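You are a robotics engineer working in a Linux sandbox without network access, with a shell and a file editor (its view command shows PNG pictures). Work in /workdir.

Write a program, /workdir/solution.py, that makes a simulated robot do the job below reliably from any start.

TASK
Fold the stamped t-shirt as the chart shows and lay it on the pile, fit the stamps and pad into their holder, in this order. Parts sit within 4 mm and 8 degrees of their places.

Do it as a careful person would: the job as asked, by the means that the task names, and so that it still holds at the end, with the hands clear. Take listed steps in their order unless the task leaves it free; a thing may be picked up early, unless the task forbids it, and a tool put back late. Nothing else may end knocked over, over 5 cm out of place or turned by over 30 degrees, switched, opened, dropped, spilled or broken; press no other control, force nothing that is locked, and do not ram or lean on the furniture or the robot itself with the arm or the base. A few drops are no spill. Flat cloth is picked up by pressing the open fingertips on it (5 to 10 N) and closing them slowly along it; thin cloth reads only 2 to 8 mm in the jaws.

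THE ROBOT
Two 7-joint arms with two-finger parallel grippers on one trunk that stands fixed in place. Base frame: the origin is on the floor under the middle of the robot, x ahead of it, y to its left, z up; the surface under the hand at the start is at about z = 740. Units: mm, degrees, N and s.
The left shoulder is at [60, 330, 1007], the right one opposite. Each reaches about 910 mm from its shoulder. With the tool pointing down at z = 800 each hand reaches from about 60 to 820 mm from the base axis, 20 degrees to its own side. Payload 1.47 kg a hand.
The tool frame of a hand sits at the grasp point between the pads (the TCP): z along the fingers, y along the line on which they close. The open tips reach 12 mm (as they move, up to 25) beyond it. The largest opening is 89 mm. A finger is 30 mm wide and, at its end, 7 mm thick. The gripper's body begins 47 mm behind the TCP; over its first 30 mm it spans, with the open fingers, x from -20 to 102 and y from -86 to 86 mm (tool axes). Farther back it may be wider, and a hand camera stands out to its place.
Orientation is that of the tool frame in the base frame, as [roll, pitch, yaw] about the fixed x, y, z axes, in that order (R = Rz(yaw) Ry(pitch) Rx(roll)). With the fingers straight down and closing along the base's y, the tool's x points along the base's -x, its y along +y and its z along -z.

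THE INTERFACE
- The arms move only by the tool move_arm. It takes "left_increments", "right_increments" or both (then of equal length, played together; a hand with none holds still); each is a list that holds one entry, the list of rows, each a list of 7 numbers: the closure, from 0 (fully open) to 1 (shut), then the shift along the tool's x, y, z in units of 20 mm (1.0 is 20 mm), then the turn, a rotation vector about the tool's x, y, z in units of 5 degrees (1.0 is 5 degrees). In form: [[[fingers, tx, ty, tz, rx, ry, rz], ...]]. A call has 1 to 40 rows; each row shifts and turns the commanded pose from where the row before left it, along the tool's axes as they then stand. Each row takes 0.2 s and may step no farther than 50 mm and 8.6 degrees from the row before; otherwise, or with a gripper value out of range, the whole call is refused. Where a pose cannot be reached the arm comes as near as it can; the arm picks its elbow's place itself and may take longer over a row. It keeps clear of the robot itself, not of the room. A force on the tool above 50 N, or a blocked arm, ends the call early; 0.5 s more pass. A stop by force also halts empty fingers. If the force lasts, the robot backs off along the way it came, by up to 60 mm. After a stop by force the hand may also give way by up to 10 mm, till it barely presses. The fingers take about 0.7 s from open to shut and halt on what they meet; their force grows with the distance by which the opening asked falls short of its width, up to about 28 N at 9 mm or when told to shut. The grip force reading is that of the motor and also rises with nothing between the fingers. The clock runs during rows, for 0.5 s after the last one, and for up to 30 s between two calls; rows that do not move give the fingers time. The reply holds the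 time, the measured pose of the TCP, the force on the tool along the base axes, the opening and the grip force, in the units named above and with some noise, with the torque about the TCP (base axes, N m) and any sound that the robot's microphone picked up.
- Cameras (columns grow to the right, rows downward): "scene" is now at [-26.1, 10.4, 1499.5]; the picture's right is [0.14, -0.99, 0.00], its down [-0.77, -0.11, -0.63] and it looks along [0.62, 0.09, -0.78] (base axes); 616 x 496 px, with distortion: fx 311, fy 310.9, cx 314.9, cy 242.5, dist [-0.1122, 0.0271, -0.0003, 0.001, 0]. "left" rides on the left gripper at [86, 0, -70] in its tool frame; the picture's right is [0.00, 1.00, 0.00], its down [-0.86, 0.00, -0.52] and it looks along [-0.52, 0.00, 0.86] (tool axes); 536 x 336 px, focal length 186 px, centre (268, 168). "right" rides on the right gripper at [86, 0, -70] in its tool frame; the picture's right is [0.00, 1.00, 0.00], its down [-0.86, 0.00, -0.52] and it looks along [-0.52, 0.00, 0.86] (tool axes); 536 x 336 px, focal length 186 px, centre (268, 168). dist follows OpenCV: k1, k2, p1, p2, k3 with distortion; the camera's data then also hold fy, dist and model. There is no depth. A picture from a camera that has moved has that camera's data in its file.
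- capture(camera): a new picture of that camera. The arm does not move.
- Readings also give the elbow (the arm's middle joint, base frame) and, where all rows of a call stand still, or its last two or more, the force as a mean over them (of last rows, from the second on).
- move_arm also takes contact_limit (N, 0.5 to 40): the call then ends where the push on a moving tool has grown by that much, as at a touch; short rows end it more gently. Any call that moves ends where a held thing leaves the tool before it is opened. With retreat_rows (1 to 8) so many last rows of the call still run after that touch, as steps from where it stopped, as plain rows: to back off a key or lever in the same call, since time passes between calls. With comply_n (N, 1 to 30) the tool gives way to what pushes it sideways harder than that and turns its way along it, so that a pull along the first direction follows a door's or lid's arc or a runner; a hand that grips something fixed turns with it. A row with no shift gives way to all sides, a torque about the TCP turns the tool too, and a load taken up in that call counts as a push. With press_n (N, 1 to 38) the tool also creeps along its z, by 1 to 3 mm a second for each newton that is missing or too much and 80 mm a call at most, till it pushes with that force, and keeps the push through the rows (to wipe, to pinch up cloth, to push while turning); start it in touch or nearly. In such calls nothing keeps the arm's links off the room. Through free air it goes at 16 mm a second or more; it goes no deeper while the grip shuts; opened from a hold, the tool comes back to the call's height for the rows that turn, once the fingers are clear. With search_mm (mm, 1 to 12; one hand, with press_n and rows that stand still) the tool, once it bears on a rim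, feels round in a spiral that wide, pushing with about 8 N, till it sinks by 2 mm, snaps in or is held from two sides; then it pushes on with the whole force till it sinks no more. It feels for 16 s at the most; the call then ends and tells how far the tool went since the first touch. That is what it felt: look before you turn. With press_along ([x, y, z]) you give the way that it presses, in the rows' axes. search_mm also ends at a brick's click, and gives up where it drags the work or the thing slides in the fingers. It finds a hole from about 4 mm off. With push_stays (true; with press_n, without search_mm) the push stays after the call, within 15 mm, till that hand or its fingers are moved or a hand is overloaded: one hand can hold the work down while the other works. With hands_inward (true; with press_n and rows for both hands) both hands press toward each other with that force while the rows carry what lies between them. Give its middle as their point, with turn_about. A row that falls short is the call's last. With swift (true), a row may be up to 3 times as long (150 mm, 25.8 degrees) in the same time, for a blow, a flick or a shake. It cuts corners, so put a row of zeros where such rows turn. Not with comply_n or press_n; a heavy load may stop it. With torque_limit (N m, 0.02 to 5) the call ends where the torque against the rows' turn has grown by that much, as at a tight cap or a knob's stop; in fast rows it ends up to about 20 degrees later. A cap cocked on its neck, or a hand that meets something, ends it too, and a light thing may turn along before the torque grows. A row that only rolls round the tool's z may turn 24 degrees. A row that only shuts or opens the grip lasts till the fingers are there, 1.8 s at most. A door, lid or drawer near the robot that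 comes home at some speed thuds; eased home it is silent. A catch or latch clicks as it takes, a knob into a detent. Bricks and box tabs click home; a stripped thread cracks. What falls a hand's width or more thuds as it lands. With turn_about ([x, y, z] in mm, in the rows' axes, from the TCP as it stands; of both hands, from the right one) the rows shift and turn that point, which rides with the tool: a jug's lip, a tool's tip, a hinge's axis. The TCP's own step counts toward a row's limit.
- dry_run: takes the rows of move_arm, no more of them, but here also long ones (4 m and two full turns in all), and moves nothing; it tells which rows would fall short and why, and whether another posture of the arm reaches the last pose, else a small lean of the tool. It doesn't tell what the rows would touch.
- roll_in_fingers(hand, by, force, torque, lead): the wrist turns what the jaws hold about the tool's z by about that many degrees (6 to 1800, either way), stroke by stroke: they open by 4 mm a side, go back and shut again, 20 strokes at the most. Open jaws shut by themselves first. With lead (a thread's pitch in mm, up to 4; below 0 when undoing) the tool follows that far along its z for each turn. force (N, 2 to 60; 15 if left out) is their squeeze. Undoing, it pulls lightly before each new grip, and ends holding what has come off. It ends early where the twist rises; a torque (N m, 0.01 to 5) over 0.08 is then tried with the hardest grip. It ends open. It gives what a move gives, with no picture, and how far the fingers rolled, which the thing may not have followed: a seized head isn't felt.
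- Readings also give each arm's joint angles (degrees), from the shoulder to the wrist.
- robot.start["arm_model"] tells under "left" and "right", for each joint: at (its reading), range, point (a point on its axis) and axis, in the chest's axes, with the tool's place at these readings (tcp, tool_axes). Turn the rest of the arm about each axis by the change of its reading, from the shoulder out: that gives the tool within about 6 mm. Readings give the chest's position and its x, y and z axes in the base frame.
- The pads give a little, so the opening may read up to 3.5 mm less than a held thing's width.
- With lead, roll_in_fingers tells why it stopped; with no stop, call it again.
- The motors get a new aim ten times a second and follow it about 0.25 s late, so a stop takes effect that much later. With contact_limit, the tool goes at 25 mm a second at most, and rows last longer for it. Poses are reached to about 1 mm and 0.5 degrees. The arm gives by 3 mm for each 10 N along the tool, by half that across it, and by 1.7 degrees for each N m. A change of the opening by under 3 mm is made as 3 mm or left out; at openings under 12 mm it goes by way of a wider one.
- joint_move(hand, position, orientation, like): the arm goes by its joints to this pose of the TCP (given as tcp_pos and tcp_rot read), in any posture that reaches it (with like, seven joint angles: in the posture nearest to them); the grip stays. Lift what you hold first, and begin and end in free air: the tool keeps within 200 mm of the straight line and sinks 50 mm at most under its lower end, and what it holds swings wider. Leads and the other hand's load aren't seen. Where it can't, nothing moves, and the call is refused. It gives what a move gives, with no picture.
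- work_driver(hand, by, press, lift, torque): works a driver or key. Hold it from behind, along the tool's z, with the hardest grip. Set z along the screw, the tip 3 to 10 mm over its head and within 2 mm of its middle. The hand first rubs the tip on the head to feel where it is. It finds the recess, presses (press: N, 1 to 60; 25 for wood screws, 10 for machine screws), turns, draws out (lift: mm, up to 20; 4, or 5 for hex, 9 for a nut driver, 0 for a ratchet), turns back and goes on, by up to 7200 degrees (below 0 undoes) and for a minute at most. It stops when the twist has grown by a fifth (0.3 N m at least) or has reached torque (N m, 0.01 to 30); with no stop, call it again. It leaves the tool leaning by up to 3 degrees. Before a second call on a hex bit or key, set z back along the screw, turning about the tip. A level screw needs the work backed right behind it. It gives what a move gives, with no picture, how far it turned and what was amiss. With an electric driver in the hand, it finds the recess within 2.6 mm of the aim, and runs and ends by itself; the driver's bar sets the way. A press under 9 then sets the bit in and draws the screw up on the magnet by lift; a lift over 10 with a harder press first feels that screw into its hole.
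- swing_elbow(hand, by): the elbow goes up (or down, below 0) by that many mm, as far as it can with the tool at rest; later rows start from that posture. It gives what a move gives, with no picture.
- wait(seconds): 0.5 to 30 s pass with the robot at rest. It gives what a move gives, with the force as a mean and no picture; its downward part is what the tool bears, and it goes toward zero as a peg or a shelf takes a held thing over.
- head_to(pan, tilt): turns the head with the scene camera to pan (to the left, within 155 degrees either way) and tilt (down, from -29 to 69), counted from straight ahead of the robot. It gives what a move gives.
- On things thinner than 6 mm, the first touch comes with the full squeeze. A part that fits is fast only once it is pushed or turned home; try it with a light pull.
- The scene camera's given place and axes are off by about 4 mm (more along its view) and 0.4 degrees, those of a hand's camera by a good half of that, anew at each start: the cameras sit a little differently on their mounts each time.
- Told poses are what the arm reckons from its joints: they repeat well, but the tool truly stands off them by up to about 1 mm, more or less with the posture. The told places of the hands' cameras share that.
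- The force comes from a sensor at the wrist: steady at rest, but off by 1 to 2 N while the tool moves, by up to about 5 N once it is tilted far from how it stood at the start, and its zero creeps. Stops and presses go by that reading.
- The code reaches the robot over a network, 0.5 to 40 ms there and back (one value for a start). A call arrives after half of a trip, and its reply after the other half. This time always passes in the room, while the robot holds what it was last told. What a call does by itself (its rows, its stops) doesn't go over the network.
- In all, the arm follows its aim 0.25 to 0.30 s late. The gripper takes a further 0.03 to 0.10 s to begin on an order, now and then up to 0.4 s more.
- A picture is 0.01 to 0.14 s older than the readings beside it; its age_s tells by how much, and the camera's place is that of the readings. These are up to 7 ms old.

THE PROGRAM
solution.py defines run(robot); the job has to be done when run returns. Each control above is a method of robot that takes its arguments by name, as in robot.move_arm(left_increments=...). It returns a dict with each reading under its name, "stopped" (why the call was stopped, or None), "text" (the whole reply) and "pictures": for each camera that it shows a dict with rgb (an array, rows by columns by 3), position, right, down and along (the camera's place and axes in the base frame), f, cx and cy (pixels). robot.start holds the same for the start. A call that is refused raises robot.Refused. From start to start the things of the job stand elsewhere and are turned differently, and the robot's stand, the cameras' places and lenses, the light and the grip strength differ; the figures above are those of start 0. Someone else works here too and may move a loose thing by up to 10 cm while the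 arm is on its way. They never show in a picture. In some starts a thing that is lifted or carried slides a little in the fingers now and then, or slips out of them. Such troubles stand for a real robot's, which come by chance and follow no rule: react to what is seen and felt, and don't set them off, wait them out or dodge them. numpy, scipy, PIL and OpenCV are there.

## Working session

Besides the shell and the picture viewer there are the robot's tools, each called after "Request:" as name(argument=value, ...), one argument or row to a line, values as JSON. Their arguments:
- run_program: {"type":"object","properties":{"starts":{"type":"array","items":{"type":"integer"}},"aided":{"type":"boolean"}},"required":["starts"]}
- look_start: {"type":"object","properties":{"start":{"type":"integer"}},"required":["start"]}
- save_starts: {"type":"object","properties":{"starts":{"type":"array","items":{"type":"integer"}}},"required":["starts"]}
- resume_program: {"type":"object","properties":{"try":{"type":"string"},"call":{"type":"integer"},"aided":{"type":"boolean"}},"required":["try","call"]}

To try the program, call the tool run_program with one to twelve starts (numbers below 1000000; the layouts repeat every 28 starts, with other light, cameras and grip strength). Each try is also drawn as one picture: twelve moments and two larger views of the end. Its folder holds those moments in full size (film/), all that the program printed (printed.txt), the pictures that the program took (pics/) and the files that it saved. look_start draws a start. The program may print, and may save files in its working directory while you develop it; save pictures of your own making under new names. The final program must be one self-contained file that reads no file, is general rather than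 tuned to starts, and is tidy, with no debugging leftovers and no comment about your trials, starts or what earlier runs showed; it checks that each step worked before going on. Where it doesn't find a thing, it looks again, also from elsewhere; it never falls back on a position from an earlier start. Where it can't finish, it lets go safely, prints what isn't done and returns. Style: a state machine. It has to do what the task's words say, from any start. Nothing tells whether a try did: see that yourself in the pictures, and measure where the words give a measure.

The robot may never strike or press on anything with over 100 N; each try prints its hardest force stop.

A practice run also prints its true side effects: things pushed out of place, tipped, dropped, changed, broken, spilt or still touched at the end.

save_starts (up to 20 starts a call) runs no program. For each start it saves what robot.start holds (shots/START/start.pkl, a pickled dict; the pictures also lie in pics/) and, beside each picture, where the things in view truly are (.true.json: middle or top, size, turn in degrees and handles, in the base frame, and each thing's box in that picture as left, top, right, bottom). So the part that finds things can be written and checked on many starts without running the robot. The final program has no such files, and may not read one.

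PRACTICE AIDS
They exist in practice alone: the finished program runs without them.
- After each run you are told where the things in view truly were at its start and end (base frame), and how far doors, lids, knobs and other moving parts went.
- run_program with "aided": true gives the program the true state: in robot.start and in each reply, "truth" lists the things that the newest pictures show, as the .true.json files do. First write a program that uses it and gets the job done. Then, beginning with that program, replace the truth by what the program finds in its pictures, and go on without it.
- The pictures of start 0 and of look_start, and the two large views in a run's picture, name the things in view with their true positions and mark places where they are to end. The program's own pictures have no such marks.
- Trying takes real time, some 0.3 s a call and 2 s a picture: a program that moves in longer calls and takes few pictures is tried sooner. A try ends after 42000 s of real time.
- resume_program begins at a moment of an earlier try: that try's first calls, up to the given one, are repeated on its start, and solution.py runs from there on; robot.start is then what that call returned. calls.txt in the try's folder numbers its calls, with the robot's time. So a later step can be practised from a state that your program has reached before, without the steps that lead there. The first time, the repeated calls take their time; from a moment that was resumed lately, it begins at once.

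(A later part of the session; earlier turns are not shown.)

```bash
cd /workdir && cat src/h_fold.py src/i_job.py; cat dev/x3.py
```

```text
# ---------------------------------------------------------------- handling the shirt

PINCH_DEPTH = 20.0
SLEEVE_SPAN = 415.0
ACROSS = {hand: 90.0 * SIDE[hand] for hand in HANDS}
EDGE_HOLD, EDGE_LEAN = 62.0, 9.0


def fold_line(along):
    """How far from the middle the sides are folded. The hem is made narrower, to lie hidden in the folded shirt."""
    return 78 + 0.034 * along


@dataclass(frozen=True)
class Pinch:
    """One finger stays on a point while the other sweeps up to it from a way. With no way, both close on it."""
    point: np.ndarray
    yaw: float
    way: np.ndarray = field(default_factory=lambda: np.zeros(2))
    opening: float = 40.0
    lean: np.ndarray = field(default_factory=lambda: np.zeros(2))

    def pose(self, hand, height, share=1.0):
        opening = self.opening * share
        point = raised(self.point + self.way * max(opening, 4) / 2, TABLE + height - tips_short(self.opening))
        return squarely(hand, Pose(point, self.yaw, self.lean, opening))

    def turned_over(self, way, radius, height, steps):
        """The poses that turn the pinched flap over, about a line that lies this far along a way."""
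        return [Pose(raised(self.point + way * radius * (1 - math.cos(angle)),
                            TABLE + 4 + 0.8 * radius * math.sin(angle) + height * angle / math.pi), self.yaw, self.lean)
                for angle in np.linspace(0, math.pi, steps + 1)[1:]]


class Folder:
    """Spreads the shirt in the lane, folds it and lays it on the pile."""

    def __init__(self, arms, eyes, scene):
        self.arms, self.eyes, self.scene = arms, eyes, scene
        self.hem = self.packet = None

    @property
    def room(self):
        return self.scene.table.room_for_shirt(self.scene.lane)

    def look(self, height=5):
        return self.scene.shirt(self.scene.overview(self.scene.lane), TABLE + height)

    def look_closely(self, xy, height, half):
        view = self.scene.close_view(raised(xy, TABLE + height), 2 * half, hand=RIGHT)
        return self.scene.shirt(view, TABLE + height, Grid.around(xy, half, 2.0))

    def pinch(self, pinches, height=10, force=7):
        """Pinches the cloth. Gives the pinches at the points that the fingers truly hold."""
        arms = self.arms
        nearest = min(pinch.point[0] for pinch in pinches.values())
        arms.rest(*(hand for hand in HANDS if hand not in pinches and arms.asked[hand] > 0))
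        arms.travel({hand: pinch.pose(hand, height + 60 + 0.2 * (pinch.point[0] - nearest))
                     for hand, pinch in pinches.items()})
        arms.move({hand: [pinch.pose(hand, height)] for hand, pinch in pinches.items()})
        arms.move({hand: [pinch.pose(hand, height, share) for share in (1, 1, 1, 1, 0.8, 0.6, 0.4, 0.2, 0, 0)]
                   for hand, pinch in pinches.items()}, press_n=force)
        if min(arms.opening(hand) for hand in pinches) < 1.2:
            raise Trouble('a pinch missed the cloth')
        return {hand: replace(pinch, point=arms.pose(hand).point[:2]) for hand, pinch in pinches.items()}

    def release(self, hands, way, opening=30):
        """Opens so that the finger over the trailing cloth stays still, and draws the hands off slowly."""
        ways = {hand: [self.arms.pose(hand).moved(raised(way * opening * share / 2, 0), opening=opening * share)
                       for share in (0.4, 0.7, 1, 1)] for hand in hands}
        self.arms.move({hand: way + [replace(way[-1], point=way[-1].at((0, 0, -50)))] for hand, way in ways.items()},
                       step=17)

    def abreast(self, half, places):
        """Takes both hands, side by side over the lane, through places (x, height)."""
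        self.arms.move({hand: [Pose(np.array([x, self.scene.lane + SIDE[hand] * half, TABLE + height]), ACROSS[hand])
                               for x, height in places] for hand in HANDS}, step=40)

    def pinch_sleeve(self):
        """Takes the end that juts out of the heap with the right hand."""
        rough = max(self.look(30).tips(), key=lambda tip: tip.point @ heading(-40))
        tips = self.look_closely(rough.inset(20), 25, 130).tips()
        tip = min(tips, key=lambda tip: length(tip.point - rough.point), default=rough)
        if length(tip.point - rough.point) > 45:
            raise Trouble('the shirt has been moved')
        pinches = [Pinch(tip.inset(22), bearing(tip.way) + 25 + turn, opening=45)
                   for turn in (0, 180, -20, 160, 20, 200, -45, 135, 45, 225, 90, 270)]
        pinches = [pinch for pinch in pinches if self.scene.table.allows(RIGHT, pinch.pose(RIGHT, 0))]
        if not pinches:
            raise Trouble('the sleeve is out of reach')
        self.pinch({RIGHT: pinches[0]}, height=14)
        self.scene.heap = None

    def trail(self):
        """Hangs the shirt from the right hand and trails it over the table. Gives the tip that trails last."""
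        x, lane, start = self.scene.table.front + 170, self.scene.lane, self.arms.pose(RIGHT)
        self.arms.move({RIGHT: [start.moved([-20, 0, 130]), Pose(np.array([x, lane + 100, TABLE + 470]), -70)]})
        self.arms.move({RIGHT: [Pose(np.array([x, lane - 180, TABLE + 250]), -90)]}, step=35)
        tips = self.scene.shirt(self.eyes.look_toward(np.array([500.0, lane])), TABLE + 8).tips()
        return max(tips, key=lambda tip: tip.point @ heading(85), default=None)

    def open_out(self):
        """Hangs the shirt between both hands by its sleeves and lays it down."""
        self.pinch_sleeve()
        tip = self.trail()
        if not tip:
            raise Trouble('the second sleeve was not found')
        self.pinch({LEFT: Pinch(tip.inset(12), ACROSS[LEFT], opening=45)})
        end = min(self.room - 100, self.scene.table.front + 390)
        start = max(end - 390, 280)
        self.arms.move({LEFT: [self.arms.pose(LEFT).lifted(130)], RIGHT: [self.arms.pose(RIGHT).lifted(30)]})
        self.abreast(SLEEVE_SPAN / 2, [(start + 20, 406), (start, 336), (end, 16)])
        self.release(HANDS, heading(0))

    def hem_pinch(self, cloth, side):
        near = self.hem.local(cloth.grid.xy)[..., 0] < 90
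        return self.hem.at(cloth.corner(self.hem, (-1, side), PINCH_DEPTH, near))

    def flatten(self, cloth):
        """Hangs the shirt from the corners of its hem and lays it along the lane, with the hem near."""
        hem, front = self.hem, self.scene.table.front
        self.pinch({hand: Pinch(self.hem_pinch(cloth, SIDE[hand]) + 5 * hem.u, hem.angle + ACROSS[hand], -hem.u)
                    for hand in HANDS})
        far = min(self.room - 15, 795, front + 433)
        near = max(far - 425, front - 15)
        self.abreast(HEM_WIDTH / 2 - PINCH_DEPTH, [(front + 170, 160), (min(front + 330, far), 450), (min(far, 730), 450),
                                                   (far, 428), (far, 400), (near + 40, 20), (near + 25, 12)])
        self.release(HANDS, heading(180))
        self.hem = Frame(np.array([near, self.scene.lane]))

    def lies_flat(self, cloth):
        """Whether the whole body lies open along the lane."""
        body = self.hem.shifted((195, 0)).at(rectangle(370, HEM_WIDTH - 40))
        return (cloth.missing(body) < 2500 and abs(cloth.ends(self.hem, 65)[1] - SHIRT_LENGTH) < 25
                and abs(self.hem.angle) < 15 and abs(self.hem.origin[1] - self.scene.lane) < 50)

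    def fold_side(self, cloth, hand):
        """Folds in what lies beyond the fold line on one hand's side. Tells whether there was anything."""
        hem, side, pinches = self.hem, SIDE[hand], {}
        along, across = np.moveaxis(hem.local(cloth.grid.xy), -1, 0)
        beyond = (side * across > fold_line(along) + 4) & (cloth.grid.xy[..., 0] > self.scene.table.front + 8)
        for name, among, toward, yaw in ((hand, along > 240, 0.5, 0), (OTHER[hand], along < 120, -1, 180)):
            corner = cloth.corner(hem, (toward, side), PINCH_DEPTH, beyond & among)
            if corner is not None:
                pinches[name] = Pinch(hem.at(corner + [0, -5 * side]), hem.angle + yaw, side * hem.v)
        if pinches:
            ways = {}
            for name, pinch in self.pinch(pinches).items():
                along, across = hem.local(pinch.point)
                ways[name] = pinch.turned_over(-pinch.way, side * across - fold_line(along), 10, 8)
            self.arms.move(ways)
            self.release(pinches, -side * hem.v)
        return bool(pinches)

    @staticmethod
    def edge_pinches(frame, opening):
        """Both hands side by side on the near edge of the folded shirt, with their cameras turned outward."""
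        return {hand: Pinch(frame.at((22, EDGE_HOLD * SIDE[hand])), frame.angle - ACROSS[hand], -frame.u, opening,
                            -EDGE_LEAN * SIDE[hand] * frame.v) for hand in HANDS}

    def fold_hem(self, cloth):
        """Brings the hem of the strip up to the collar."""
        strip = cloth.centred(self.hem, (25, 50, 350, 380))
        near, far = cloth.ends(strip, 55)
        near = max(near, self.scene.table.front - 12 - strip.origin[0])
        pinches = self.pinch(self.edge_pinches(strip.shifted((near, 0)), 40), height=15)
        self.arms.move({hand: pinch.turned_over(strip.u, (far - near - 66) / 2, 18, 12)
                        for hand, pinch in pinches.items()}, step=40)
        self.release(HANDS, strip.u)
        self.packet = strip.shifted((far - 108, 0))

    def stack(self, packet_length):
        """Lifts the folded shirt by its fold and lays it the other side up on the pile."""
        spine, pile = self.packet.shifted((-packet_length / 2, 0)), self.scene.pile.frame
        pinches = self.pinch(self.edge_pinches(spine, 46), height=22, force=8)
        asides = {hand: spine.local(pinch.point)[1] for hand, pinch in pinches.items()}

        def sweep(frame, places, step):
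            self.arms.move({hand: [Pose(raised(frame.at((along, asides[hand])), TABLE + height),
                                        frame.angle - ACROSS[hand], -EDGE_LEAN * SIDE[hand] * frame.v)
                                   for along, height in places] for hand in HANDS}, step=step)

        edge, hang = Frame(pile.at((packet_length / 2, 0)), pile.angle + 180), PILE.height + packet_length
        sweep(spine, [(20, 60), (30, hang + 12)], 30)
        sweep(edge, [(-45, hang + 20), (-45, hang - 25)], 30)
        sweep(edge, [(60, hang - 65), (150, PILE.height + 70), (packet_length - 10, PILE.height + 14)], 25)
        self.release(HANDS, edge.u, 36)


# ---------------------------------------------------------------- the job

class State(Enum):
    SURVEY = 'find the things of the job'
    CLEAR = 'clear the work zone'
    OPEN_OUT = 'open the shirt out'
    FLATTEN = 'spread the shirt face down'
    FOLD_SIDES = 'fold the sides and sleeves in'
    FOLD_HEM = 'fold the hem up to the collar'
    FETCH_PILE = 'draw the pile up'
    STACK = 'lay the shirt on the pile'
    INSPECT = 'check the shirt on the pile'
    RETURN_PILE = 'put the pile back'
    RETURN_HOLDER = 'put the holder back'
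    FIT = 'fit the stamps and the pad'
    FEEL = 'check that stamps and pad sit in their wells'
    DONE = 'nothing'


# How often a state may be entered, and where to go on from it after that.
LIMITS = {
    State.SURVEY: (3, State.DONE),
    State.CLEAR: (18, State.RETURN_HOLDER),
    State.OPEN_OUT: (4, State.RETURN_HOLDER),
    State.FLATTEN: (8, State.RETURN_HOLDER),
    State.FOLD_SIDES: (10, State.RETURN_HOLDER),
    State.FOLD_HEM: (4, State.RETURN_HOLDER),
    State.FETCH_PILE: (6, State.RETURN_PILE),
    State.STACK: (3, State.RETURN_PILE),
    State.INSPECT: (4, State.RETURN_PILE),
    State.RETURN_PILE: (14, State.RETURN_HOLDER),
    State.RETURN_HOLDER: (8, State.FIT),
    State.FIT: (24, State.DONE),
    State.FEEL: (4, State.DONE),
}


class Job:
    """The state machine. Each state looks first, does one step if one is needed and names the next state."""

    def __init__(self, robot):
        self.arms = Arms(robot)
        self.eyes = Eyes(self.arms)
        self.scene = Scene(self.arms, self.eyes)
        self.carrier = Carrier(self.arms, self.eyes, self.scene)
        self.slider = Slider(self.arms, self.scene)
        self.folder = Folder(self.arms, self.eyes, self.scene)
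        self.visits = dict.fromkeys(State, 0)
        self.undone = []
        self.tries = dict.fromkeys((HOLDER, *PARTS), 0)

    def run(self, state=State.SURVEY):
        while state is not State.DONE:
            self.visits[state] += 1
            limit, following = LIMITS[state]
            if self.visits[state] > limit:
                self.undone.append(state.value)
                state = following
                continue
            try:
                self.arms.rest(*(hand for hand in HANDS if self.arms.askew(hand) > 80))
                state = getattr(self, state.name.lower())()
            except Trouble as trouble:
                print(f'Trying to {state.value}: {trouble}')
                self.arms.let_go()
        self.arms.rest(*HANDS)
        print('Not done: ' + ', '.join(self.undone) if self.undone else 'Done.')

    def survey(self):
        self.scene.survey()
        return State.CLEAR

    def next_of(self, things):
        """The thing that was tried least often, so that one that fails does not hold up the others."""
        item = min(things, key=lambda item: self.tries[item.shape])
        self.tries[item.shape] += 1
        return item

    def clear(self):
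        scene = self.scene
        scene.find_lost()
        things = [item for item in (scene.holder, *scene.parts.values()) if scene.in_zone(item.outline).any()]
        if not things:
            return State.OPEN_OUT
        self.carrier.set_aside(self.next_of(things), ROOM.grown(scene.in_zone(ROOM.xy), 8))
        return State.CLEAR

    def open_out(self):
        self.folder.hem = None
        self.folder.open_out()
        return State.FLATTEN

    def flatten(self):
        folder = self.folder
        cloth = folder.look()
        laid = folder.hem and cloth.hem(folder.hem)
        folder.hem = laid or cloth.hem()
        if not folder.hem or abs(wrap(folder.hem.angle)) > 50:
            return State.OPEN_OUT
        if laid and folder.lies_flat(cloth):
            folder.hem = cloth.centred(laid, np.arange(50, 230, 25))
            return State.FOLD_SIDES
        folder.flatten(cloth)
        return State.FLATTEN

    def fold_sides(self):
        folder = self.folder
        cloth = folder.look()
        if cloth.missing(folder.hem.shifted((205, 0)).at(rectangle(370, 120))) > 1500:
            return State.FLATTEN
        for hand in HANDS:
            if folder.fold_side(cloth, hand):
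                return State.FOLD_SIDES
        return State.FOLD_HEM

    def fold_hem(self):
        self.folder.fold_hem(self.folder.look())
        return State.FETCH_PILE

    def fetch_pile(self):
        scene = self.scene
        station = Frame(np.array([max(scene.table.front + 115, 440), self.folder.packet.origin[1] - 215]), 180)
        if scene.sight_pile().frame.near(station, 35, 12):
            return State.STACK
        self.slider.draw(station)
        return State.FETCH_PILE

    def stack(self):
        folder = self.folder
        folder.packet, size = folder.look_closely(folder.packet.origin, 20, 175).packet(folder.packet)
        folder.stack(size[0])
        return State.INSPECT

    def inspect(self):
        scene = self.scene
        view = scene.close_view(scene.pile.top, 340, hand=RIGHT)
        seen = find_pile(view, Grid.around(scene.pile.frame.origin, 200, 2.0), STACK_HEIGHT)
        if seen:
            scene.cover = (seen.frame.local(scene.pile.frame.origin), scene.pile.frame.angle - seen.frame.angle)
        return State.RETURN_PILE

    def return_pile(self):
        scene = self.scene
        if PILE not in scene.homes:
            return State.RETURN_HOLDER
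        pile, home = scene.sight_pile().frame, scene.homes[PILE].frame
        if scene.cover and (stroke := self.slider.next_stroke(home)):
            self.slider.shove(*stroke)
        elif not scene.cover and not pile.near(home, 22, 14):
            self.slider.draw(home)
        else:
            return State.RETURN_HOLDER
        return State.RETURN_PILE

    def return_holder(self):
        self.scene.find_lost()
        holder = self.scene.holder
        if holder.frame.near(self.scene.home(holder).frame, 15, 8):
            return State.FIT
        self.carrier.bring(holder, self.scene.home(holder))
        return State.RETURN_HOLDER

    def fit(self):
        scene = self.scene
        scene.find_lost()
        scene.check_wells()
        loose = [item for shape, item in scene.parts.items() if shape not in scene.fitted]
        if not loose:
            return State.FEEL if len(scene.fitted) == len(PARTS) else State.FIT
        item = self.next_of(loose)
        if item.foot > TABLE and self.carrier.feel_seat(item):
            scene.fitted.add(item.shape)
        else:
            self.carrier.bring(scene.parts[item.shape], scene.well(item.shape))
        return State.FIT

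    def feel(self):
        scene = self.scene
        scene.fitted = {shape for shape in PARTS if self.carrier.feel_seat(scene.well(shape))}
        return State.DONE if len(scene.fitted) == len(PARTS) else State.FIT


def run(robot):
    Job(robot).run()

STOP = ('RETURN_PILE', 'FOLD_SIDES', 'OPEN_OUT'); MOST = {'STACK': 1, 'FLATTEN': 1}
def finish(job):
    job.scene.overview(job.scene.lane)
def snap(self, *cams):
    for c in cams: self.eyes.look(c)
def stack(self, packet_length):
    spine, pile = self.packet.shifted((-packet_length / 2, 0)), self.scene.pile.frame
    pinches = self.pinch(self.edge_pinches(spine.shifted((14, 0)), 62), height=22, force=8)
    asides = {hand: spine.local(pinch.point)[1] for hand, pinch in pinches.items()}
    def sweep(frame, places, step):
        self.arms.move({hand: [Pose(raised(frame.at((along, asides[hand])), TABLE + height), frame.angle - ACROSS[hand], -EDGE_LEAN * SIDE[hand] * frame.v) for along, height in places] for hand in HANDS}, step=step)
        snap(self, 'scene', RIGHT)
    edge, hang = Frame(pile.at((packet_length / 2, 0)), pile.angle + 180), PILE.height + packet_length
    sweep(spine, [(30, 60), (30, hang + 4)], 30)
    sweep(edge, [(-45, hang + 20), (-45, hang - 25)], 30)
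    sweep(edge, [(60, hang - 65), (150, PILE.height + 70), (packet_length - 22, PILE.height + 14)], 25)
    self.release(HANDS, edge.u, 44)
Folder.stack = stack
def flatten(self, cloth):
    hem, front = self.hem, self.scene.table.front
    self.pinch({hand: Pinch(self.hem_pinch(cloth, SIDE[hand]) + 5 * hem.u, hem.angle + ACROSS[hand], -hem.u) for hand in HANDS})
    far = min(self.room - 15, 795, front + 433)
    for places in ([(front + 170, 160), (front + 300, 450)], [(front + 300, 490), (730, 490), (far, 470)], [(far - 10, 435)], [(far - 110, 385)], [(far - 475, 20), (far - 490, 12)]):
        self.abreast(HEM_WIDTH / 2 - PINCH_DEPTH, places); snap(self, 'scene')
    self.release(HANDS, heading(180))
Folder.flatten = flatten
```

```bash
cd /workdir && cat tmp/lg.sh; cat dev/log.py; cat dev/x2.py; ls runs/017_start368 | head -30; wc -l runs/017_start368/log.txt
```

```text
#!/bin/bash
# lg.sh run start fromcall tocall : compact log
awk -v a=$3 -v b=$4 '{ if ($1 ~ /^[0-9]+$/) n=$1; if (n>=a && n<=b) print }' /workdir/runs/$1_start$2/log.txt | sed -E 's/(PIC [a-z]*) \[.*/\1/; s/ R[0-9]+//; s/stopped in row/row/; s/the force on the tool changed.*/touch/; s/; the comm.*//; s/<[a-z_]*<[a-z_]* / /' | cut -c1-${5:-170}


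import sys, time, json, pickle, traceback, copy, base64, zlib
T0 = time.time()
def LOG(*a):
    with open('log.txt', 'a') as f: print(*a, file=f)
def r0(x): return np.round(np.asarray(x, float)).astype(int).tolist()
class Spy:
    def __init__(s, robot): s.r = robot; s.start = robot.start; s.Refused = robot.Refused; s.n = 0; s.t = robot.start['t']; s.keep(robot.start)
    def keep(s, r):
        if r.get('truth'):
            with open('truth.jsonl', 'a') as f: f.write(json.dumps({'n': s.n, 'things': r['truth']}) + '\n')
    def __getattr__(s, k):
        def call(**kw):
            s.n += 1; f = sys._getframe(1); who = []
            while f and len(who) < 4:
                if f.f_code.co_name not in ('call', 'follow', 'move', 'run', '<module>', 'look', 'wrapped') and f.f_globals is globals(): who.append(f.f_code.co_name)
                f = f.f_back
            who = '<'.join(who)
            try: r = getattr(s.r, k)(**kw)
            except s.Refused as e:
                LOG(s.n, who, k, 'REFUSED', e); raise
            if k == 'dry_run':
                LOG(s.n, who, 'DRY', r['text'][:300].replace('\n', ' ')); return r
            s.keep(r)
            if k == 'capture':
                t = [x for x in r.get('truth') or [] if 'own_corners' in x]
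                LOG(s.n, who, 'PIC', kw['camera'], *([r0(t[0]['own_corners']), 'neck', r0(t[0]['neck']), 'top', t[0]['top_z']] if t and 'neck' in t[0] else []))
            else:
                s.t = r['t']; hands = [h for h in HANDS if h + '_increments' in kw or kw.get('hand') == h]
                LOG(s.n, who, k if k != 'move_arm' else len(kw[hands[0] + '_increments'][0]), f"t{r['t']:.0f} R{time.time() - T0:.0f}",
                    *[f"{h[0]}{r0(r[h + '_tcp_pos'])} j{r0(r[h + '_joint angles'])[2::2]} o{r[h + '_opening']} F{r0(r[h + '_contact_force'])}" for h in hands], 'STOP ' + str(r['stopped'])[:90] if r['stopped'] else '')
                if 'short' in r['text'] or 'reach' in r['text'] or 'near as' in r['text']: LOG('  ..', [l[:300] for l in r['text'].split('\n') if 'short' in l or 'reach' in l or 'near as' in l])
            return r
        return call
def snapshot(job):
    sights = [(z, w, [((v.camera, {k: x for k, x in v.picture.items() if k != 'rgb'}), p) for v, p in vs]) for z, w, vs in job.eyes.sightings]
    item = lambda i: i and (i.shape.name, i.frame.origin, i.frame.angle, i.foot)
    fr = lambda f: f and (f.origin, f.angle)
    sc = job.scene; t = sc.table
    return dict(mounts=job.eyes.mounts, colours=job.eyes.colours, sights=sights, trued=job.eyes.trued,
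                table=t and (t.front, t.left, t.right, fr(t.chart), t.chart_width, np.packbits(t.spare)), lane=sc.lane, heap=sc.heap,
                holder=item(sc.holder), pile=item(sc.pile), parts=[item(i) for i in sc.parts.values()], fitted=[s.name for s in sc.fitted],
                homes=[item(i) for i in sc.homes.values()], hem=fr(job.folder.hem), packet=fr(job.folder.packet), cover=sc.cover,
                asked=job.arms.asked, resting=job.arms.resting, job={k: v for k, v in vars(job).items() if isinstance(v, (bool, int, float, list))})
def restore(job, d):
    shapes = {s.name: s for s in (*PARTS, HOLDER, PILE)}
    item = lambda i: i and Item(shapes[i[0]], Frame(i[1], i[2]), i[3])
    fr = lambda f: f and Frame(*f)
    e, sc = job.eyes, job.scene; e.mounts, e.colours, e.trued = d['mounts'], d['colours'], d['trued']
    e.sightings = [(z, w, [(View(c, p, e.mounts[c]), px) for (c, p), px in vs]) for z, w, vs in d['sights']]
    t = d['table']; sc.table = Table(t[0], t[1], t[2], fr(t[3]), t[4], np.unpackbits(t[5])[:ROOM.shape[0] * ROOM.shape[1]].reshape(ROOM.shape) > 0)
    sc.lane, sc.heap, sc.holder, sc.pile = d['lane'], d['heap'], item(d['holder']), item(d['pile'])
    sc.parts = {i.shape: i for i in map(item, d['parts'])}; sc.fitted = {shapes[n] for n in d['fitted']}; sc.homes = {i.shape: i for i in map(item, d['homes'])}
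    job.folder.hem, job.folder.packet, sc.cover = fr(d['hem']), fr(d['packet']), d.get('cover')
    vars(job).update(d['job']); job.arms.asked = d['asked']; job.arms.resting = d['resting']; job.arms.clearance = sc.table.chart_gap
def watched(job, spy):
    def wrapper(state, step):
        def wrapped():
            LOG('==', state.name, 'call', spy.n, 't', round(spy.t)); pickle.dump((state.name, snapshot(job)), open(f'state_{spy.n}.pkl', 'wb'))
            if state.name in STOP or time.time() - T0 > CAP or job.visits[state] > MOST.get(state.name, 99): finish(job); raise Enough
            try: return step()
            except Trouble as e:
                LOG('!! TROUBLE', e); raise
        return wrapped
    for state in LIMITS: setattr(job, state.name.lower(), wrapper(state, getattr(job, state.name.lower())))
def traced(cls, name, show):
    f = getattr(cls, name)
    def wrapped(*a, **k):
        r = f(*a, **k)
        try: LOG('  ..', name, show(r, *a))
        except Exception as e: LOG('  ..', name, 'log error', e)
        return r
    setattr(cls, name, wrapped)
FR = lambda f: f and f'({f.origin[0]:.1f},{f.origin[1]:.1f},{f.angle:.1f})'
IT = lambda i: i and i.shape.name.split()[0] + FR(i.frame)
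traced(Carrier, 'sight', lambda r, *a: IT(r))
traced(Carrier, 'plan', lambda r, s, i, g, p: r and (IT(i), IT(r[1]), r[0].hand, r[0].closing, r[0].lean))
traced(Scene, 'name_part', lambda r, *a: IT(r))
traced(Carrier, 'lower', lambda r, *a: round(r, 1))
traced(Scene, 'sight_pile', lambda r, *a: IT(r))
traced(Scene, 'survey', lambda r, s: (r0([s.table.front, s.table.left, s.table.room_for_shirt(s.lane) - s.table.front, s.lane]), IT(s.holder), IT(s.pile), [IT(i) for i in s.parts.values()]))
traced(Cloth, 'hem', lambda r, *a: FR(r))
traced(Cloth, 'packet', lambda r, *a: (FR(r[0]), r0(r[1])))
traced(Cloth, 'tips', lambda r, *a: [(r0(t.point), round(bearing(t.way)), round(float(t.bulk), 2)) for t in r])
traced(Cloth, 'centred', lambda r, *a: FR(r))
traced(Slider, 'shove', lambda r, s, p, f: ([(x.hand, x.side, x.flip, x.lean) for x in p.values()], FR(f[0]), FR(f[-1])))
traced(Carrier, 'feel_seat', lambda r, s, i: (i.shape.name, bool(r), round(s.scene.parts[i.shape].foot, 1)))
RESUME = None; STOP = (); CAP = 7000; MOST = {}
class Enough(Exception): pass
def finish(job): pass
def prepare(job): pass
def run(robot):
    spy = Spy(robot)
    if RESUME:
        name, d = pickle.loads(zlib.decompress(base64.b64decode(RESUME[min(RESUME, key=lambda t: abs(t - robot.start['t']))])))
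        spy.start = dict(robot.start); spy.start.update(robot.wait(seconds=0.5)); spy.start['pictures'] = {}; spy.n = 1
    job = Job(spy); prepare(job); watched(job, spy)
    try:
        if RESUME: restore(job, d); job.run(State[name])
        else: job.run()
    except Enough: pass
    except Exception:
        LOG(traceback.format_exc()); print(traceback.format_exc()[-500:])
    LOG('== END t', spy.t, 'real', round(time.time() - T0))

CAP = 8000; MOST = {'FLATTEN': 5, 'OPEN_OUT': 2, 'FOLD_SIDES': 5, 'FOLD_HEM': 2, 'STACK': 2, 'RETURN_PILE': 9, 'FIT': 14, 'CLEAR': 12}
def finish(job):
    job.scene.overview(job.scene.lane - 100)
calls.txt
film
film.png
log.txt
pics
printed.txt
solution.py
state_0.pkl
state_113.pkl
state_115.pkl
state_117.pkl
state_119.pkl
state_121.pkl
state_123.pkl
state_125.pkl
state_28.pkl
state_36.pkl
state_58.pkl
state_72.pkl
state_84.pkl
state_99.pkl
truth.jsonl
178 runs/017_start368/log.txt
```

```bash
cd /workdir && cat tmp/p.py; cat dev/replay.py; cat dev/ed.py
```

```text
# p.py run half cell cols  start:call[:x,y] ...  -> rectified views about the shirt
import sys; sys.path.insert(0,'/workdir/dev')
from lib import *
run=sys.argv[1]; half=float(sys.argv[2]); cell=float(sys.argv[3]); cols=int(sys.argv[4]); cs=[]
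for a in sys.argv[5:]:
    f=a.split(':'); s=f[0]; r=run
    if '/' in s: r,s=s.split('/')
    n=int(f[1]) if f[1].isdigit() else calls(r,s,f[1].split('#')[0]+'.* PIC ')[int(f[1].split('#')[1])]
    v=rview(r,s,n); T=truths(r,s); t=T[max(k for k in T if k<=n)]
    c=np.array(list(map(float,f[2].split(',')))) if len(f)>2 else np.array(t['stamped t-shirt']['centre'])
    cv=Canvas(v,S.Grid.around(c[:2],half,cell),c[2] if len(c)>2 else 750); cv.text(f'{s}:{n} {c[:2].round()}',0,(0,0,255)); cs.append(cv)
sheet(cs,cols)
"""replay.py run start call [states]: runs single states on a kinematic stand-in that shows a past run's pictures."""
import sys; sys.path.insert(0,'/workdir/dev')
import lib; from lib import *
import ik, traceback
from scipy.spatial.transform import Rotation as Rot
os.chdir('/workdir/tmp')
exec(compile(open('/workdir/dev/log.py').read(),'log','exec'), S.__dict__)
class Refused(Exception): pass
class Fake:
    Refused=Refused
    def __init__(s,run,start,n):
        s.start=pickle.load(open(f'/workdir/shots/{int(start)%28}/start.pkl','rb')); s.st=dict(s.start); s.st['stopped']=None; s.st['text']=''
        s.run,s.s,s.n=run,start,n; s.held=4
        for h in S.HANDS: s.put(h,S.Pose(np.array([170,S.SIDE[h]*700.,880]),S.SIDE[h]*75+180))
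    def put(s,h,p):
        s.st[h+'_tcp_pos']=p.tcp.tolist(); s.st[h+'_tcp_rot']=Rot.from_matrix(p.axes).as_euler('xyz',degrees=True).tolist()
        s.st[h+'_joint angles']=[0]*6+[S.SIDE[h]*(S.twist(h,p)-180)]; s.start.update(s.st)
    def move_arm(s,**kw):
        s.st=dict(s.st); s.st['stopped']='touch' if 'contact_limit' in kw and len(kw.get('left_increments',kw.get('right_increments'))[0])>2 else None
        for h in S.HANDS:
            if h+'_increments' not in kw: continue
            p=np.array(s.st[h+'_tcp_pos'],float); R=Rot.from_euler('xyz',s.st[h+'_tcp_rot'],degrees=True).as_matrix()
            rows=kw[h+'_increments'][0]; assert 1<=len(rows)<=40; k=3 if kw.get('swift') else 1; out=[]
            for r in rows:
                assert 0<=r[0]<=1 and np.linalg.norm(r[1:4])*20<=50*k and np.linalg.norm(r[4:])*5<=(24 if abs(r[4])+abs(r[5])<1e-6 else 8.6*k),r
                p=p+R@np.array(r[1:4])*20; R=R@Rot.from_rotvec(np.array(r[4:])*5,degrees=True).as_matrix(); out.append((p+24*R[:,2]-[0,0,740]).round().astype(int).tolist()+[round(np.degrees(np.arccos(min(1,-R[2,2]))))])
            if VERB and not kw.get('swift'): S.LOG('     ',h[0],*out[::-1][::VERB][::-1])
            lean=S.unit(R[:2,2])*np.degrees(np.arccos(min(1,-R[2,2]))); yaw=-S.bearing((S.Pose(p,0,lean).axes.T@R)[:2,0]); s.put(h,S.Pose(p+24*R[:,2],yaw,lean))
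            s.st[h+'_opening']=round(max(s.held,88.7*(1-rows[-1][0])),1)
        s.st['t']=round(s.st['t']+0.2*len(rows)+0.5,1); return s.st
    def head_to(s,pan,tilt): s.st['head pan, tilt']=[pan,tilt]; return s.st
    def wait(s,seconds): return s.st
    def capture(s,camera):
        s.n=min(n for n in calls(s.run,s.s,' PIC '+camera) if n>s.n); return {'pictures':{camera:pic(rfile(s.run,s.s,s.n))},'text':''}
VERB=int(os.environ.get('V',0))
run,start=sys.argv[1:3]; open('log.txt','w')
for a in sys.argv[3:]:
    f=a.split(':'); n=int(f[0]); name,d=pickle.load(open(f'/workdir/runs/{run}_start{start}/state_{n}.pkl','rb'))
    fk=Fake(run,start,n); spy=S.Spy(fk); job=S.Job(spy); S.restore(job,d); job.arms.asked={h:88.7 for h in S.HANDS}
    if len(f)>1 and f[1]: name=f[1]
    if len(f)>2: fk.held=float(f[2])
    if len(f)>3: fk.n=int(f[3])
    t0=time.time()
    try: r=getattr(job,name.lower())()
    except Exception as e: r=traceback.format_exc()[-600:] if not isinstance(e,S.Trouble) else e
    S.LOG('==',name,'->',r,round(time.time()-t0,1))
print(re.sub(r' t\d+ R\d+| j\[[^]]*\]| F\[[^]]*\]','',open('log.txt').read()))
def sub(p, old, new):
    p='/workdir/src/'+p; s=open(p).read(); assert s.count(old)==1,(p,old,s.count(old)); open(p,'w').write(s.replace(old,new))
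def cut(p, a, b):
    s=open('/workdir/src/'+p).read(); i=s.index(a); return s[i:s.index(b,i+1)] if b else s[i:]
def swap(p, a, b, new): sub(p, cut(p,a,b), new)
```

```bash
cd /workdir && tmp/lg.sh 017 368 24 116 200
```

```text
24 close_view<find_parts PIC right
  .. name_part square(402.9,-35.9,-1.4)
25 travel<close_view 5 t39 r[333, -163, 860] j[26, 14, 87] o88.8 F[-1, 0, 0] 
26 close_view<find_parts PIC right
  .. name_part hexagon(346.7,-200.6,-22.1)
27 travel<close_view 4 t42 r[341, -280, 860] j[17, 11, 89] o88.8 F[-1, 0, 0] 
28 close_view<find_parts PIC right
  .. name_part oblong(339.8,-316.6,7.3)
  .. survey ([300, 156, 560, -79], 'holder(677.8,-210.6,82.0)', 'pile(484.8,-963.1,-4.3)', ['ink(485.4,-73.3,-11.2)', 'round(465.2,-332.3,-31.6)', 'square(402.9,-35.9,-1.4)', 'hexagon(346.7,-200.6,-22
== CLEAR call 28 t 42
  .. plan ('holder(677.8,-210.6,82.0)', 'holder(516.0,280.0,0.0)', 'right', 270, -16)
29 travel<approach 13 t46 r[691, -297, 905] j[12, 10, -88] o88.8 F[0, 0, -2] 
30 sight<approach PIC right
  .. sight holder(677.5,-210.1,82.0)
31 carry 5 t48 r[702, -218, 794] j[13, 9, -83] o88.8 F[0, 0, -2] 
32 carry 1 t50 r[702, -218, 772] j[13, 9, -84] o88.8 F[-1, 0, 0] 
33 grip<carry 1 t51 r[704, -217, 784] j[13, 9, -83] o0.0 F[-2, 0, 0] STOP row 1 (right hand): the force on the tool passed its limit at 50 N (the reading
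!! TROUBLE row 1 (right hand): the force on the tool passed its limit at 50 N (the readings are from after the stop)
34 let_go 1 t52 r[705, -216, 785] j[13, 9, -83] o16.1 F[0, 1, 0] 
35 let_go 5 t54 l[170, 730, 904] j[-4, -1, -119] o88.8 F[-1, 0, 1] r[705, -217, 872] j[14, 8, -81] o16.1 F[-1, 0, -2] 
36 let_go 3 t55 l[170, 730, 904] j[-4, -1, -119] o60.0 F[-1, 0, 1] r[705, -217, 872] j[14, 8, -81] o60.4 F[-1, 0, -1] 
== CLEAR call 36 t 55
37 travel<close_view 5 t57 r[690, -202, 1036] j[9, -6, -68] o88.8 F[0, -1, 0] 
38 close_view<find_holder PIC right
39 travel<close_view 4 t59 r[750, -220, 923] j[8, -6, -70] o88.8 F[0, 0, 0] 
40 close_view<sight_holder PIC right
  .. plan ('ink(485.4,-73.3,-11.2)', 'ink(484.0,248.0,-11.2)', 'left', 270.0, 0)
41 travel<rest 15 t63 r[170, -730, 904] j[-28, -4, -69] o88.8 F[0, 0, 0] 
42 rest<approach joint_move t64 r[170, -730, 905] j[-10, -1, -72] o88.8 F[0, 0, 0] 
43 travel<close_view 15 t68 l[457, -102, 860] j[29, -18, 105] o88.8 F[0, 0, 0] 
44 close_view<true_camera PIC left
45 travel<close_view 12 t71 l[512, -42, 861] j[60, -42, -68] o88.8 F[-1, 0, 0] 
46 close_view<true_camera PIC left
47 travel<approach 9 t74 l[441, -65, 830] j[39, -24, 51] o88.8 F[0, -1, 0] 
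48 sight<approach PIC left
  .. sight ink(485.2,-71.4,-10.9)
49 carry 4 t76 l[486, -70, 790] j[35, -29, 51] o88.8 F[-1, 0, 1] 
50 carry 1 t77 l[485, -72, 769] j[34, -30, 52] o88.8 F[0, -1, 0] 
51 grip<carry 1 t79 l[485, -72, 770] j[34, -30, 52] o70.0 F[-1, 0, 0] 
52 carry 14 t82 l[485, 248, 778] j[40, -20, 14] o70.0 F[-1, 0, 0] 
53 lower<carry 2 t83 l[484, 248, 778] j[40, -20, 15] o70.0 F[-1, 0, 0] 
54 lower<carry 4 t85 l[484, 248, 770] j[38, -22, 16] o70.0 F[0, 0, 0] STOP row 4 (left hand): touch
  .. lower 0.4
55 grip<carry 1 t86 l[484, 248, 770] j[38, -22, 16] o78.0 F[0, 0, 0] 
56 lift_off<carry 3 t87 l[484, 248, 804] j[43, -14, 10] o78.0 F[-1, 0, 0] 
57 carry 2 t88 l[439, 257, 830] j[47, 4, -3] o88.8 F[-1, 0, 0] 
58 sight<carry PIC left
  .. sight ink(484.5,248.0,-11.2)
== CLEAR call 58 t 88
  .. plan ('round(465.2,-332.3,-31.6)', 'round(404.0,232.0,58.4)', 'right', 0.0, 0)
59 travel<rest 10 t91 l[168, 729, 905] j[4, 0, -1] o88.8 F[0, 0, 0] 
60 travel<approach 9 t94 r[442, -372, 835] j[21, 2, -66] o58.0 F[0, 0, 0] 
61 sight<approach PIC right
  .. sight round(465.5,-332.9,-31.6)
62 carry 4 t98 r[465, -332, 797] j[23, -4, -56] o58.0 F[0, 0, 0] 
63 carry 1 t99 r[466, -332, 774] j[26, -10, -52] o58.0 F[0, 0, 0] 
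64 grip<carry 1 t101 r[465, -332, 774] j[26, -10, -52] o40.4 F[-1, 0, 0] 
65 carry 16 t105 r[498, 60, 782] j[36, -31, -62] o40.4 F[0, 0, 0] 
66 carry 8 t107 r[405, 232, 782] j[38, -35, -72] o40.4 F[0, 0, -1] 
67 lower<carry 2 t108 r[405, 232, 783] j[38, -36, -72] o40.4 F[0, 0, 0] 
68 lower<carry 4 t110 r[404, 233, 774] j[38, -36, -72] o40.4 F[0, 0, 0] STOP row 4 (right hand): touch
  .. lower -0.9
69 grip<carry 1 t110 r[404, 233, 774] j[38, -36, -72] o48.0 F[0, 0, 0] 
70 lift_off<carry 3 t112 r[404, 232, 809] j[39, -34, -73] o48.0 F[0, 0, 0] 
71 carry 2 t113 r[443, 208, 834] j[39, -33, -78] o88.3 F[-1, 1, 0] 
72 sight<carry PIC right
  .. sight round(403.1,232.6,58.4)
== CLEAR call 72 t 113
  .. plan ('square(402.9,-35.9,-1.4)', 'square(324.0,232.0,-1.4)', 'right', 0.0, 0)
73 travel<approach 7 t116 r[402, -81, 837] j[40, -4, -49] o55.2 F[0, 0, 0] 
74 sight<approach PIC right
  .. sight square(403.5,-36.3,-1.3)
75 carry 4 t118 r[403, -36, 797] j[37, -17, -36] o55.2 F[0, 0, 0] 
76 carry 1 t119 r[404, -37, 775] j[35, -20, -34] o55.2 F[0, 0, 0] 
77 grip<carry 1 t121 r[404, -37, 776] j[35, -20, -34] o36.8 F[0, 1, 0] 
78 carry 13 t124 r[325, 233, 785] j[32, -28, -7] o36.8 F[0, 0, 0] 
79 lower<carry 2 t125 r[324, 232, 784] j[32, -28, -8] o36.8 F[0, 0, 0] 
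80 lower<carry 4 t126 r[324, 232, 775] j[32, -28, -8] o36.8 F[0, -1, 1] STOP row 4 (right hand): touch
  .. lower 0.4
81 grip<carry 1 t128 r[324, 232, 775] j[32, -28, -8] o44.9 F[0, 0, 0] 
82 lift_off<carry 3 t129 r[324, 232, 811] j[33, -27, -9] o44.9 F[0, 0, 0] 
83 carry 2 t130 r[322, 186, 834] j[35, -24, -10] o88.8 F[0, 0, 0] 
84 sight<carry PIC right
  .. sight square(324.2,232.6,-1.2)
== CLEAR call 84 t 130
  .. plan ('hexagon(346.7,-200.6,-22.1)', 'hexagon(564.0,232.0,67.9)', 'left', 300.0, 0)
85 travel<rest 16 t135 r[170, -729, 902] j[-25, -3, -23] o88.8 F[0, 0, 0] 
86 rest<approach joint_move t136 r[170, -729, 902] j[-9, -1, -25] o88.8 F[0, 0, 0] 
87 travel<approach 16 t140 l[300, -207, 835] j[45, -32, 94] o56.9 F[0, 0, 0] 
88 sight<approach PIC left
  .. sight hexagon(347.0,-199.5,-21.4)
89 carry 4 t142 l[348, -199, 796] j[42, -35, 91] o56.9 F[-1, 0, 0] 
90 carry 1 t143 l[346, -199, 774] j[40, -37, 92] o56.9 F[-1, 0, 0] 
91 grip<carry 1 t145 l[346, -200, 775] j[40, -37, 92] o38.9 F[0, 0, 0] 
92 carry 16 t148 l[559, 154, 782] j[27, -20, 116] o38.9 F[0, 0, 0] 
93 carry 4 t150 l[566, 232, 783] j[23, -16, 119] o38.9 F[0, 0, 0] 
94 lower<carry 2 t151 l[563, 232, 783] j[23, -15, 120] o38.9 F[0, 0, 0] 
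95 lower<carry 4 t153 l[565, 232, 775] j[22, -16, 120] o38.9 F[0, 0, 1] STOP row 4 (left hand): touch
  .. lower -0.4
96 grip<carry 1 t154 l[564, 232, 775] j[22, -16, 120] o46.8 F[-1, 0, 0] 
97 lift_off<carry 3 t155 l[564, 232, 810] j[23, -13, 118] o46.8 F[-1, 0, 0] 
98 carry 2 t156 l[570, 188, 834] j[24, -12, 122] o88.8 F[-1, 0, 0] 
99 sight<carry PIC left
  .. sight hexagon(563.9,232.6,68.1)
== CLEAR call 99 t 156
  .. plan ('oblong(339.8,-316.6,7.3)', 'oblong(340.0,312.0,97.3)', 'right', 270.0, 0)
100 travel<rest 12 t160 l[170, 729, 903] j[-22, -3, 116] o88.8 F[-1, 0, 0] 
101 travel<approach 9 t162 r[295, -322, 834] j[24, 21, -20] o68.0 F[0, 0, 0] 
102 sight<approach PIC right
  .. sight oblong(339.7,-317.0,7.5)
103 carry 4 t164 r[341, -317, 796] j[28, 17, -17] o68.0 F[0, 0, 0] 
104 carry 1 t166 r[340, -317, 774] j[30, 15, -15] o68.0 F[0, 0, 0] 
105 grip<carry 1 t167 r[340, -317, 774] j[30, 15, -15] o49.9 F[0, 0, 0] 
106 carry 16 t171 r[456, 57, 781] j[38, -31, -1] o49.9 F[0, 0, 0] 
107 carry 13 t174 r[337, 312, 780] j[38, -37, -17] o49.9 F[-1, 0, 0] 
108 lower<carry 2 t176 r[341, 311, 783] j[38, -37, -17] o49.9 F[-1, 0, -1] 
109 lower<carry 4 t177 r[341, 312, 774] j[38, -38, -17] o49.9 F[-1, 0, 0] STOP row 4 (right hand): touch
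  .. lower 0.6
110 grip<carry 1 t178 r[341, 312, 774] j[38, -38, -17] o58.0 F[0, 0, 0] 
111 lift_off<carry 3 t179 r[340, 312, 810] j[38, -36, -17] o58.0 F[0, 0, 0] 
112 carry 2 t180 r[345, 267, 833] j[41, -34, -16] o88.8 F[0, 0, -1] 
113 sight<carry PIC right
  .. sight oblong(341.0,312.4,97.0)
== CLEAR call 113 t 180
!! TROUBLE there is no free place for the holder
114 let_go 3 t182 l[171, 730, 903] j[-22, -3, 116] o88.8 F[0, 0, 0] r[346, 267, 874] j[42, -33, -17] o88.8 F[-1, 0, 0] 
115 let_go 3 t184 l[171, 730, 903] j[-22, -3, 116] o60.0 F[0, 0, 0] r[346, 267, 874] j[42, -33, -17] o60.0 F[-1, 0, 0] 
== CLEAR call 115 t 184
!! TROUBLE there is no free place for the holder
116 let_go 1 t184 l[171, 730, 903] j[-22, -3, 116] o60.0 F[0, 0, 0] r[346, 267, 874] j[42, -33, -17] o60.0 F[0, 0, 0] 
```

```bash
cd /workdir && grep -n "survey\|TROUBLE\|^==\|name_part\|sight \|plan" runs/017_start391/log.txt | grep -v "PIC\|travel" | cut -c1-220 | tail -70
```

```text
209:== FOLD_SIDES call 157 t 280
218:== FOLD_SIDES call 165 t 298
223:== FOLD_HEM call 169 t 305
232:== FETCH_PILE call 176 t 322
244:== FETCH_PILE call 186 t 352
248:== STACK call 188 t 355
260:== INSPECT call 197 t 376
264:== RETURN_PILE call 200 t 382
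273:== RETURN_PILE call 206 t 394
285:== RETURN_PILE call 215 t 417
298:== RETURN_PILE call 225 t 438
307:== RETURN_PILE call 231 t 453
311:== RETURN_HOLDER call 233 t 455
312:  .. plan ('holder(708.1,376.8,179.6)', 'holder(705.4,-65.8,121.4)', 'left', 90, -16)
317:  .. sight holder(708.0,376.6,179.7)
330:  .. sight holder(706.4,-66.9,121.7)
331:== RETURN_HOLDER call 248 t 481
332:== FIT call 248 t 481
336:  .. plan ('square(515.4,326.8,-9.8)', 'square(680.2,-83.8,301.6)', 'left', 270.0, -16)
340:  .. sight square(515.1,327.1,-9.6)
352:== FIT call 264 t 511
356:  .. plan ('oblong(435.4,327.5,65.1)', 'oblong(730.7,-53.8,121.6)', 'left', 90.0, -24)
360:!! TROUBLE the oblong stamp is not where it was
363:== FIT call 272 t 530
368:  .. name_part oblong(433.8,358.3,63.9)
372:  .. plan ('ink(500.0,408.7,24.5)', 'ink(678.1,-20.1,301.5)', 'left', 270.0, -8)
376:!! TROUBLE the ink pad is not where it was
379:== FIT call 284 t 550
384:  .. name_part ink(500.0,409.0,24.4)
389:  .. plan ('hexagon(356.1,343.9,62.2)', 'hexagon(762.1,-103.3,361.6)', 'right', 300.0, -8)
392:  .. sight hexagon(357.4,343.0,62.3)
405:== FIT call 305 t 582
408:  .. plan ('round(403.6,408.3,-29.5)', 'round(711.4,-133.6,361.9)', 'left', 240.0, -24)
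412:  .. sight round(404.1,408.2,-29.5)
425:== FIT call 321 t 608
430:  .. plan ('oblong(433.8,358.3,63.9)', 'oblong(731.2,-55.1,301.9)', 'left', 270.0, -24)
434:  .. sight oblong(433.7,358.3,63.8)
450:== FIT call 342 t 653
453:  .. plan ('ink(500.0,409.0,24.4)', 'ink(677.7,-21.6,302.2)', 'left', 270.0, -8)
457:!! TROUBLE the ink pad is not where it was
460:== FIT call 349 t 666
465:  .. name_part ink(499.8,408.8,24.4)
469:  .. plan ('ink(499.8,408.8,24.4)', 'ink(677.6,-21.1,302.1)', 'left', 270.0, -8)
473:!! TROUBLE the ink pad is not where it was
476:== FIT call 361 t 684
481:  .. name_part ink(500.0,409.0,24.5)
485:  .. plan ('ink(500.0,409.0,24.5)', 'ink(678.3,-23.0,302.0)', 'left', 270.0, -8)
489:!! TROUBLE the ink pad is not where it was
492:== FIT call 373 t 704
497:  .. name_part ink(499.8,408.9,24.5)
501:  .. plan ('ink(499.8,408.9,24.5)', 'ink(678.1,-21.5,302.1)', 'left', 270.0, -8)
505:!! TROUBLE the ink pad is not where it was
508:== FIT call 385 t 722
513:  .. name_part ink(500.0,408.9,24.5)
517:  .. plan ('ink(500.0,408.9,24.5)', 'ink(677.8,-21.8,302.2)', 'left', 270.0, -8)
521:!! TROUBLE the ink pad is not where it was
524:== FIT call 397 t 742
529:  .. name_part ink(500.1,408.9,24.4)
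533:  .. plan ('ink(500.1,408.9,24.4)', 'ink(677.6,-21.7,302.2)', 'left', 270.0, -8)
537:!! TROUBLE the ink pad is not where it was
540:== FIT call 409 t 761
545:  .. name_part ink(500.0,408.8,24.4)
549:  .. plan ('ink(500.0,408.8,24.4)', 'ink(678.0,-21.8,302.1)', 'left', 270.0, -8)
553:!! TROUBLE the ink pad is not where it was
556:== FIT call 421 t 781
561:  .. name_part ink(499.9,409.1,24.4)
565:  .. plan ('ink(499.9,409.1,24.4)', 'ink(678.3,-22.0,302.1)', 'left', 270.0, -8)
569:!! TROUBLE the ink pad is not where it was
572:== FIT call 433 t 802
576:== END t 805.2 real 6364
```

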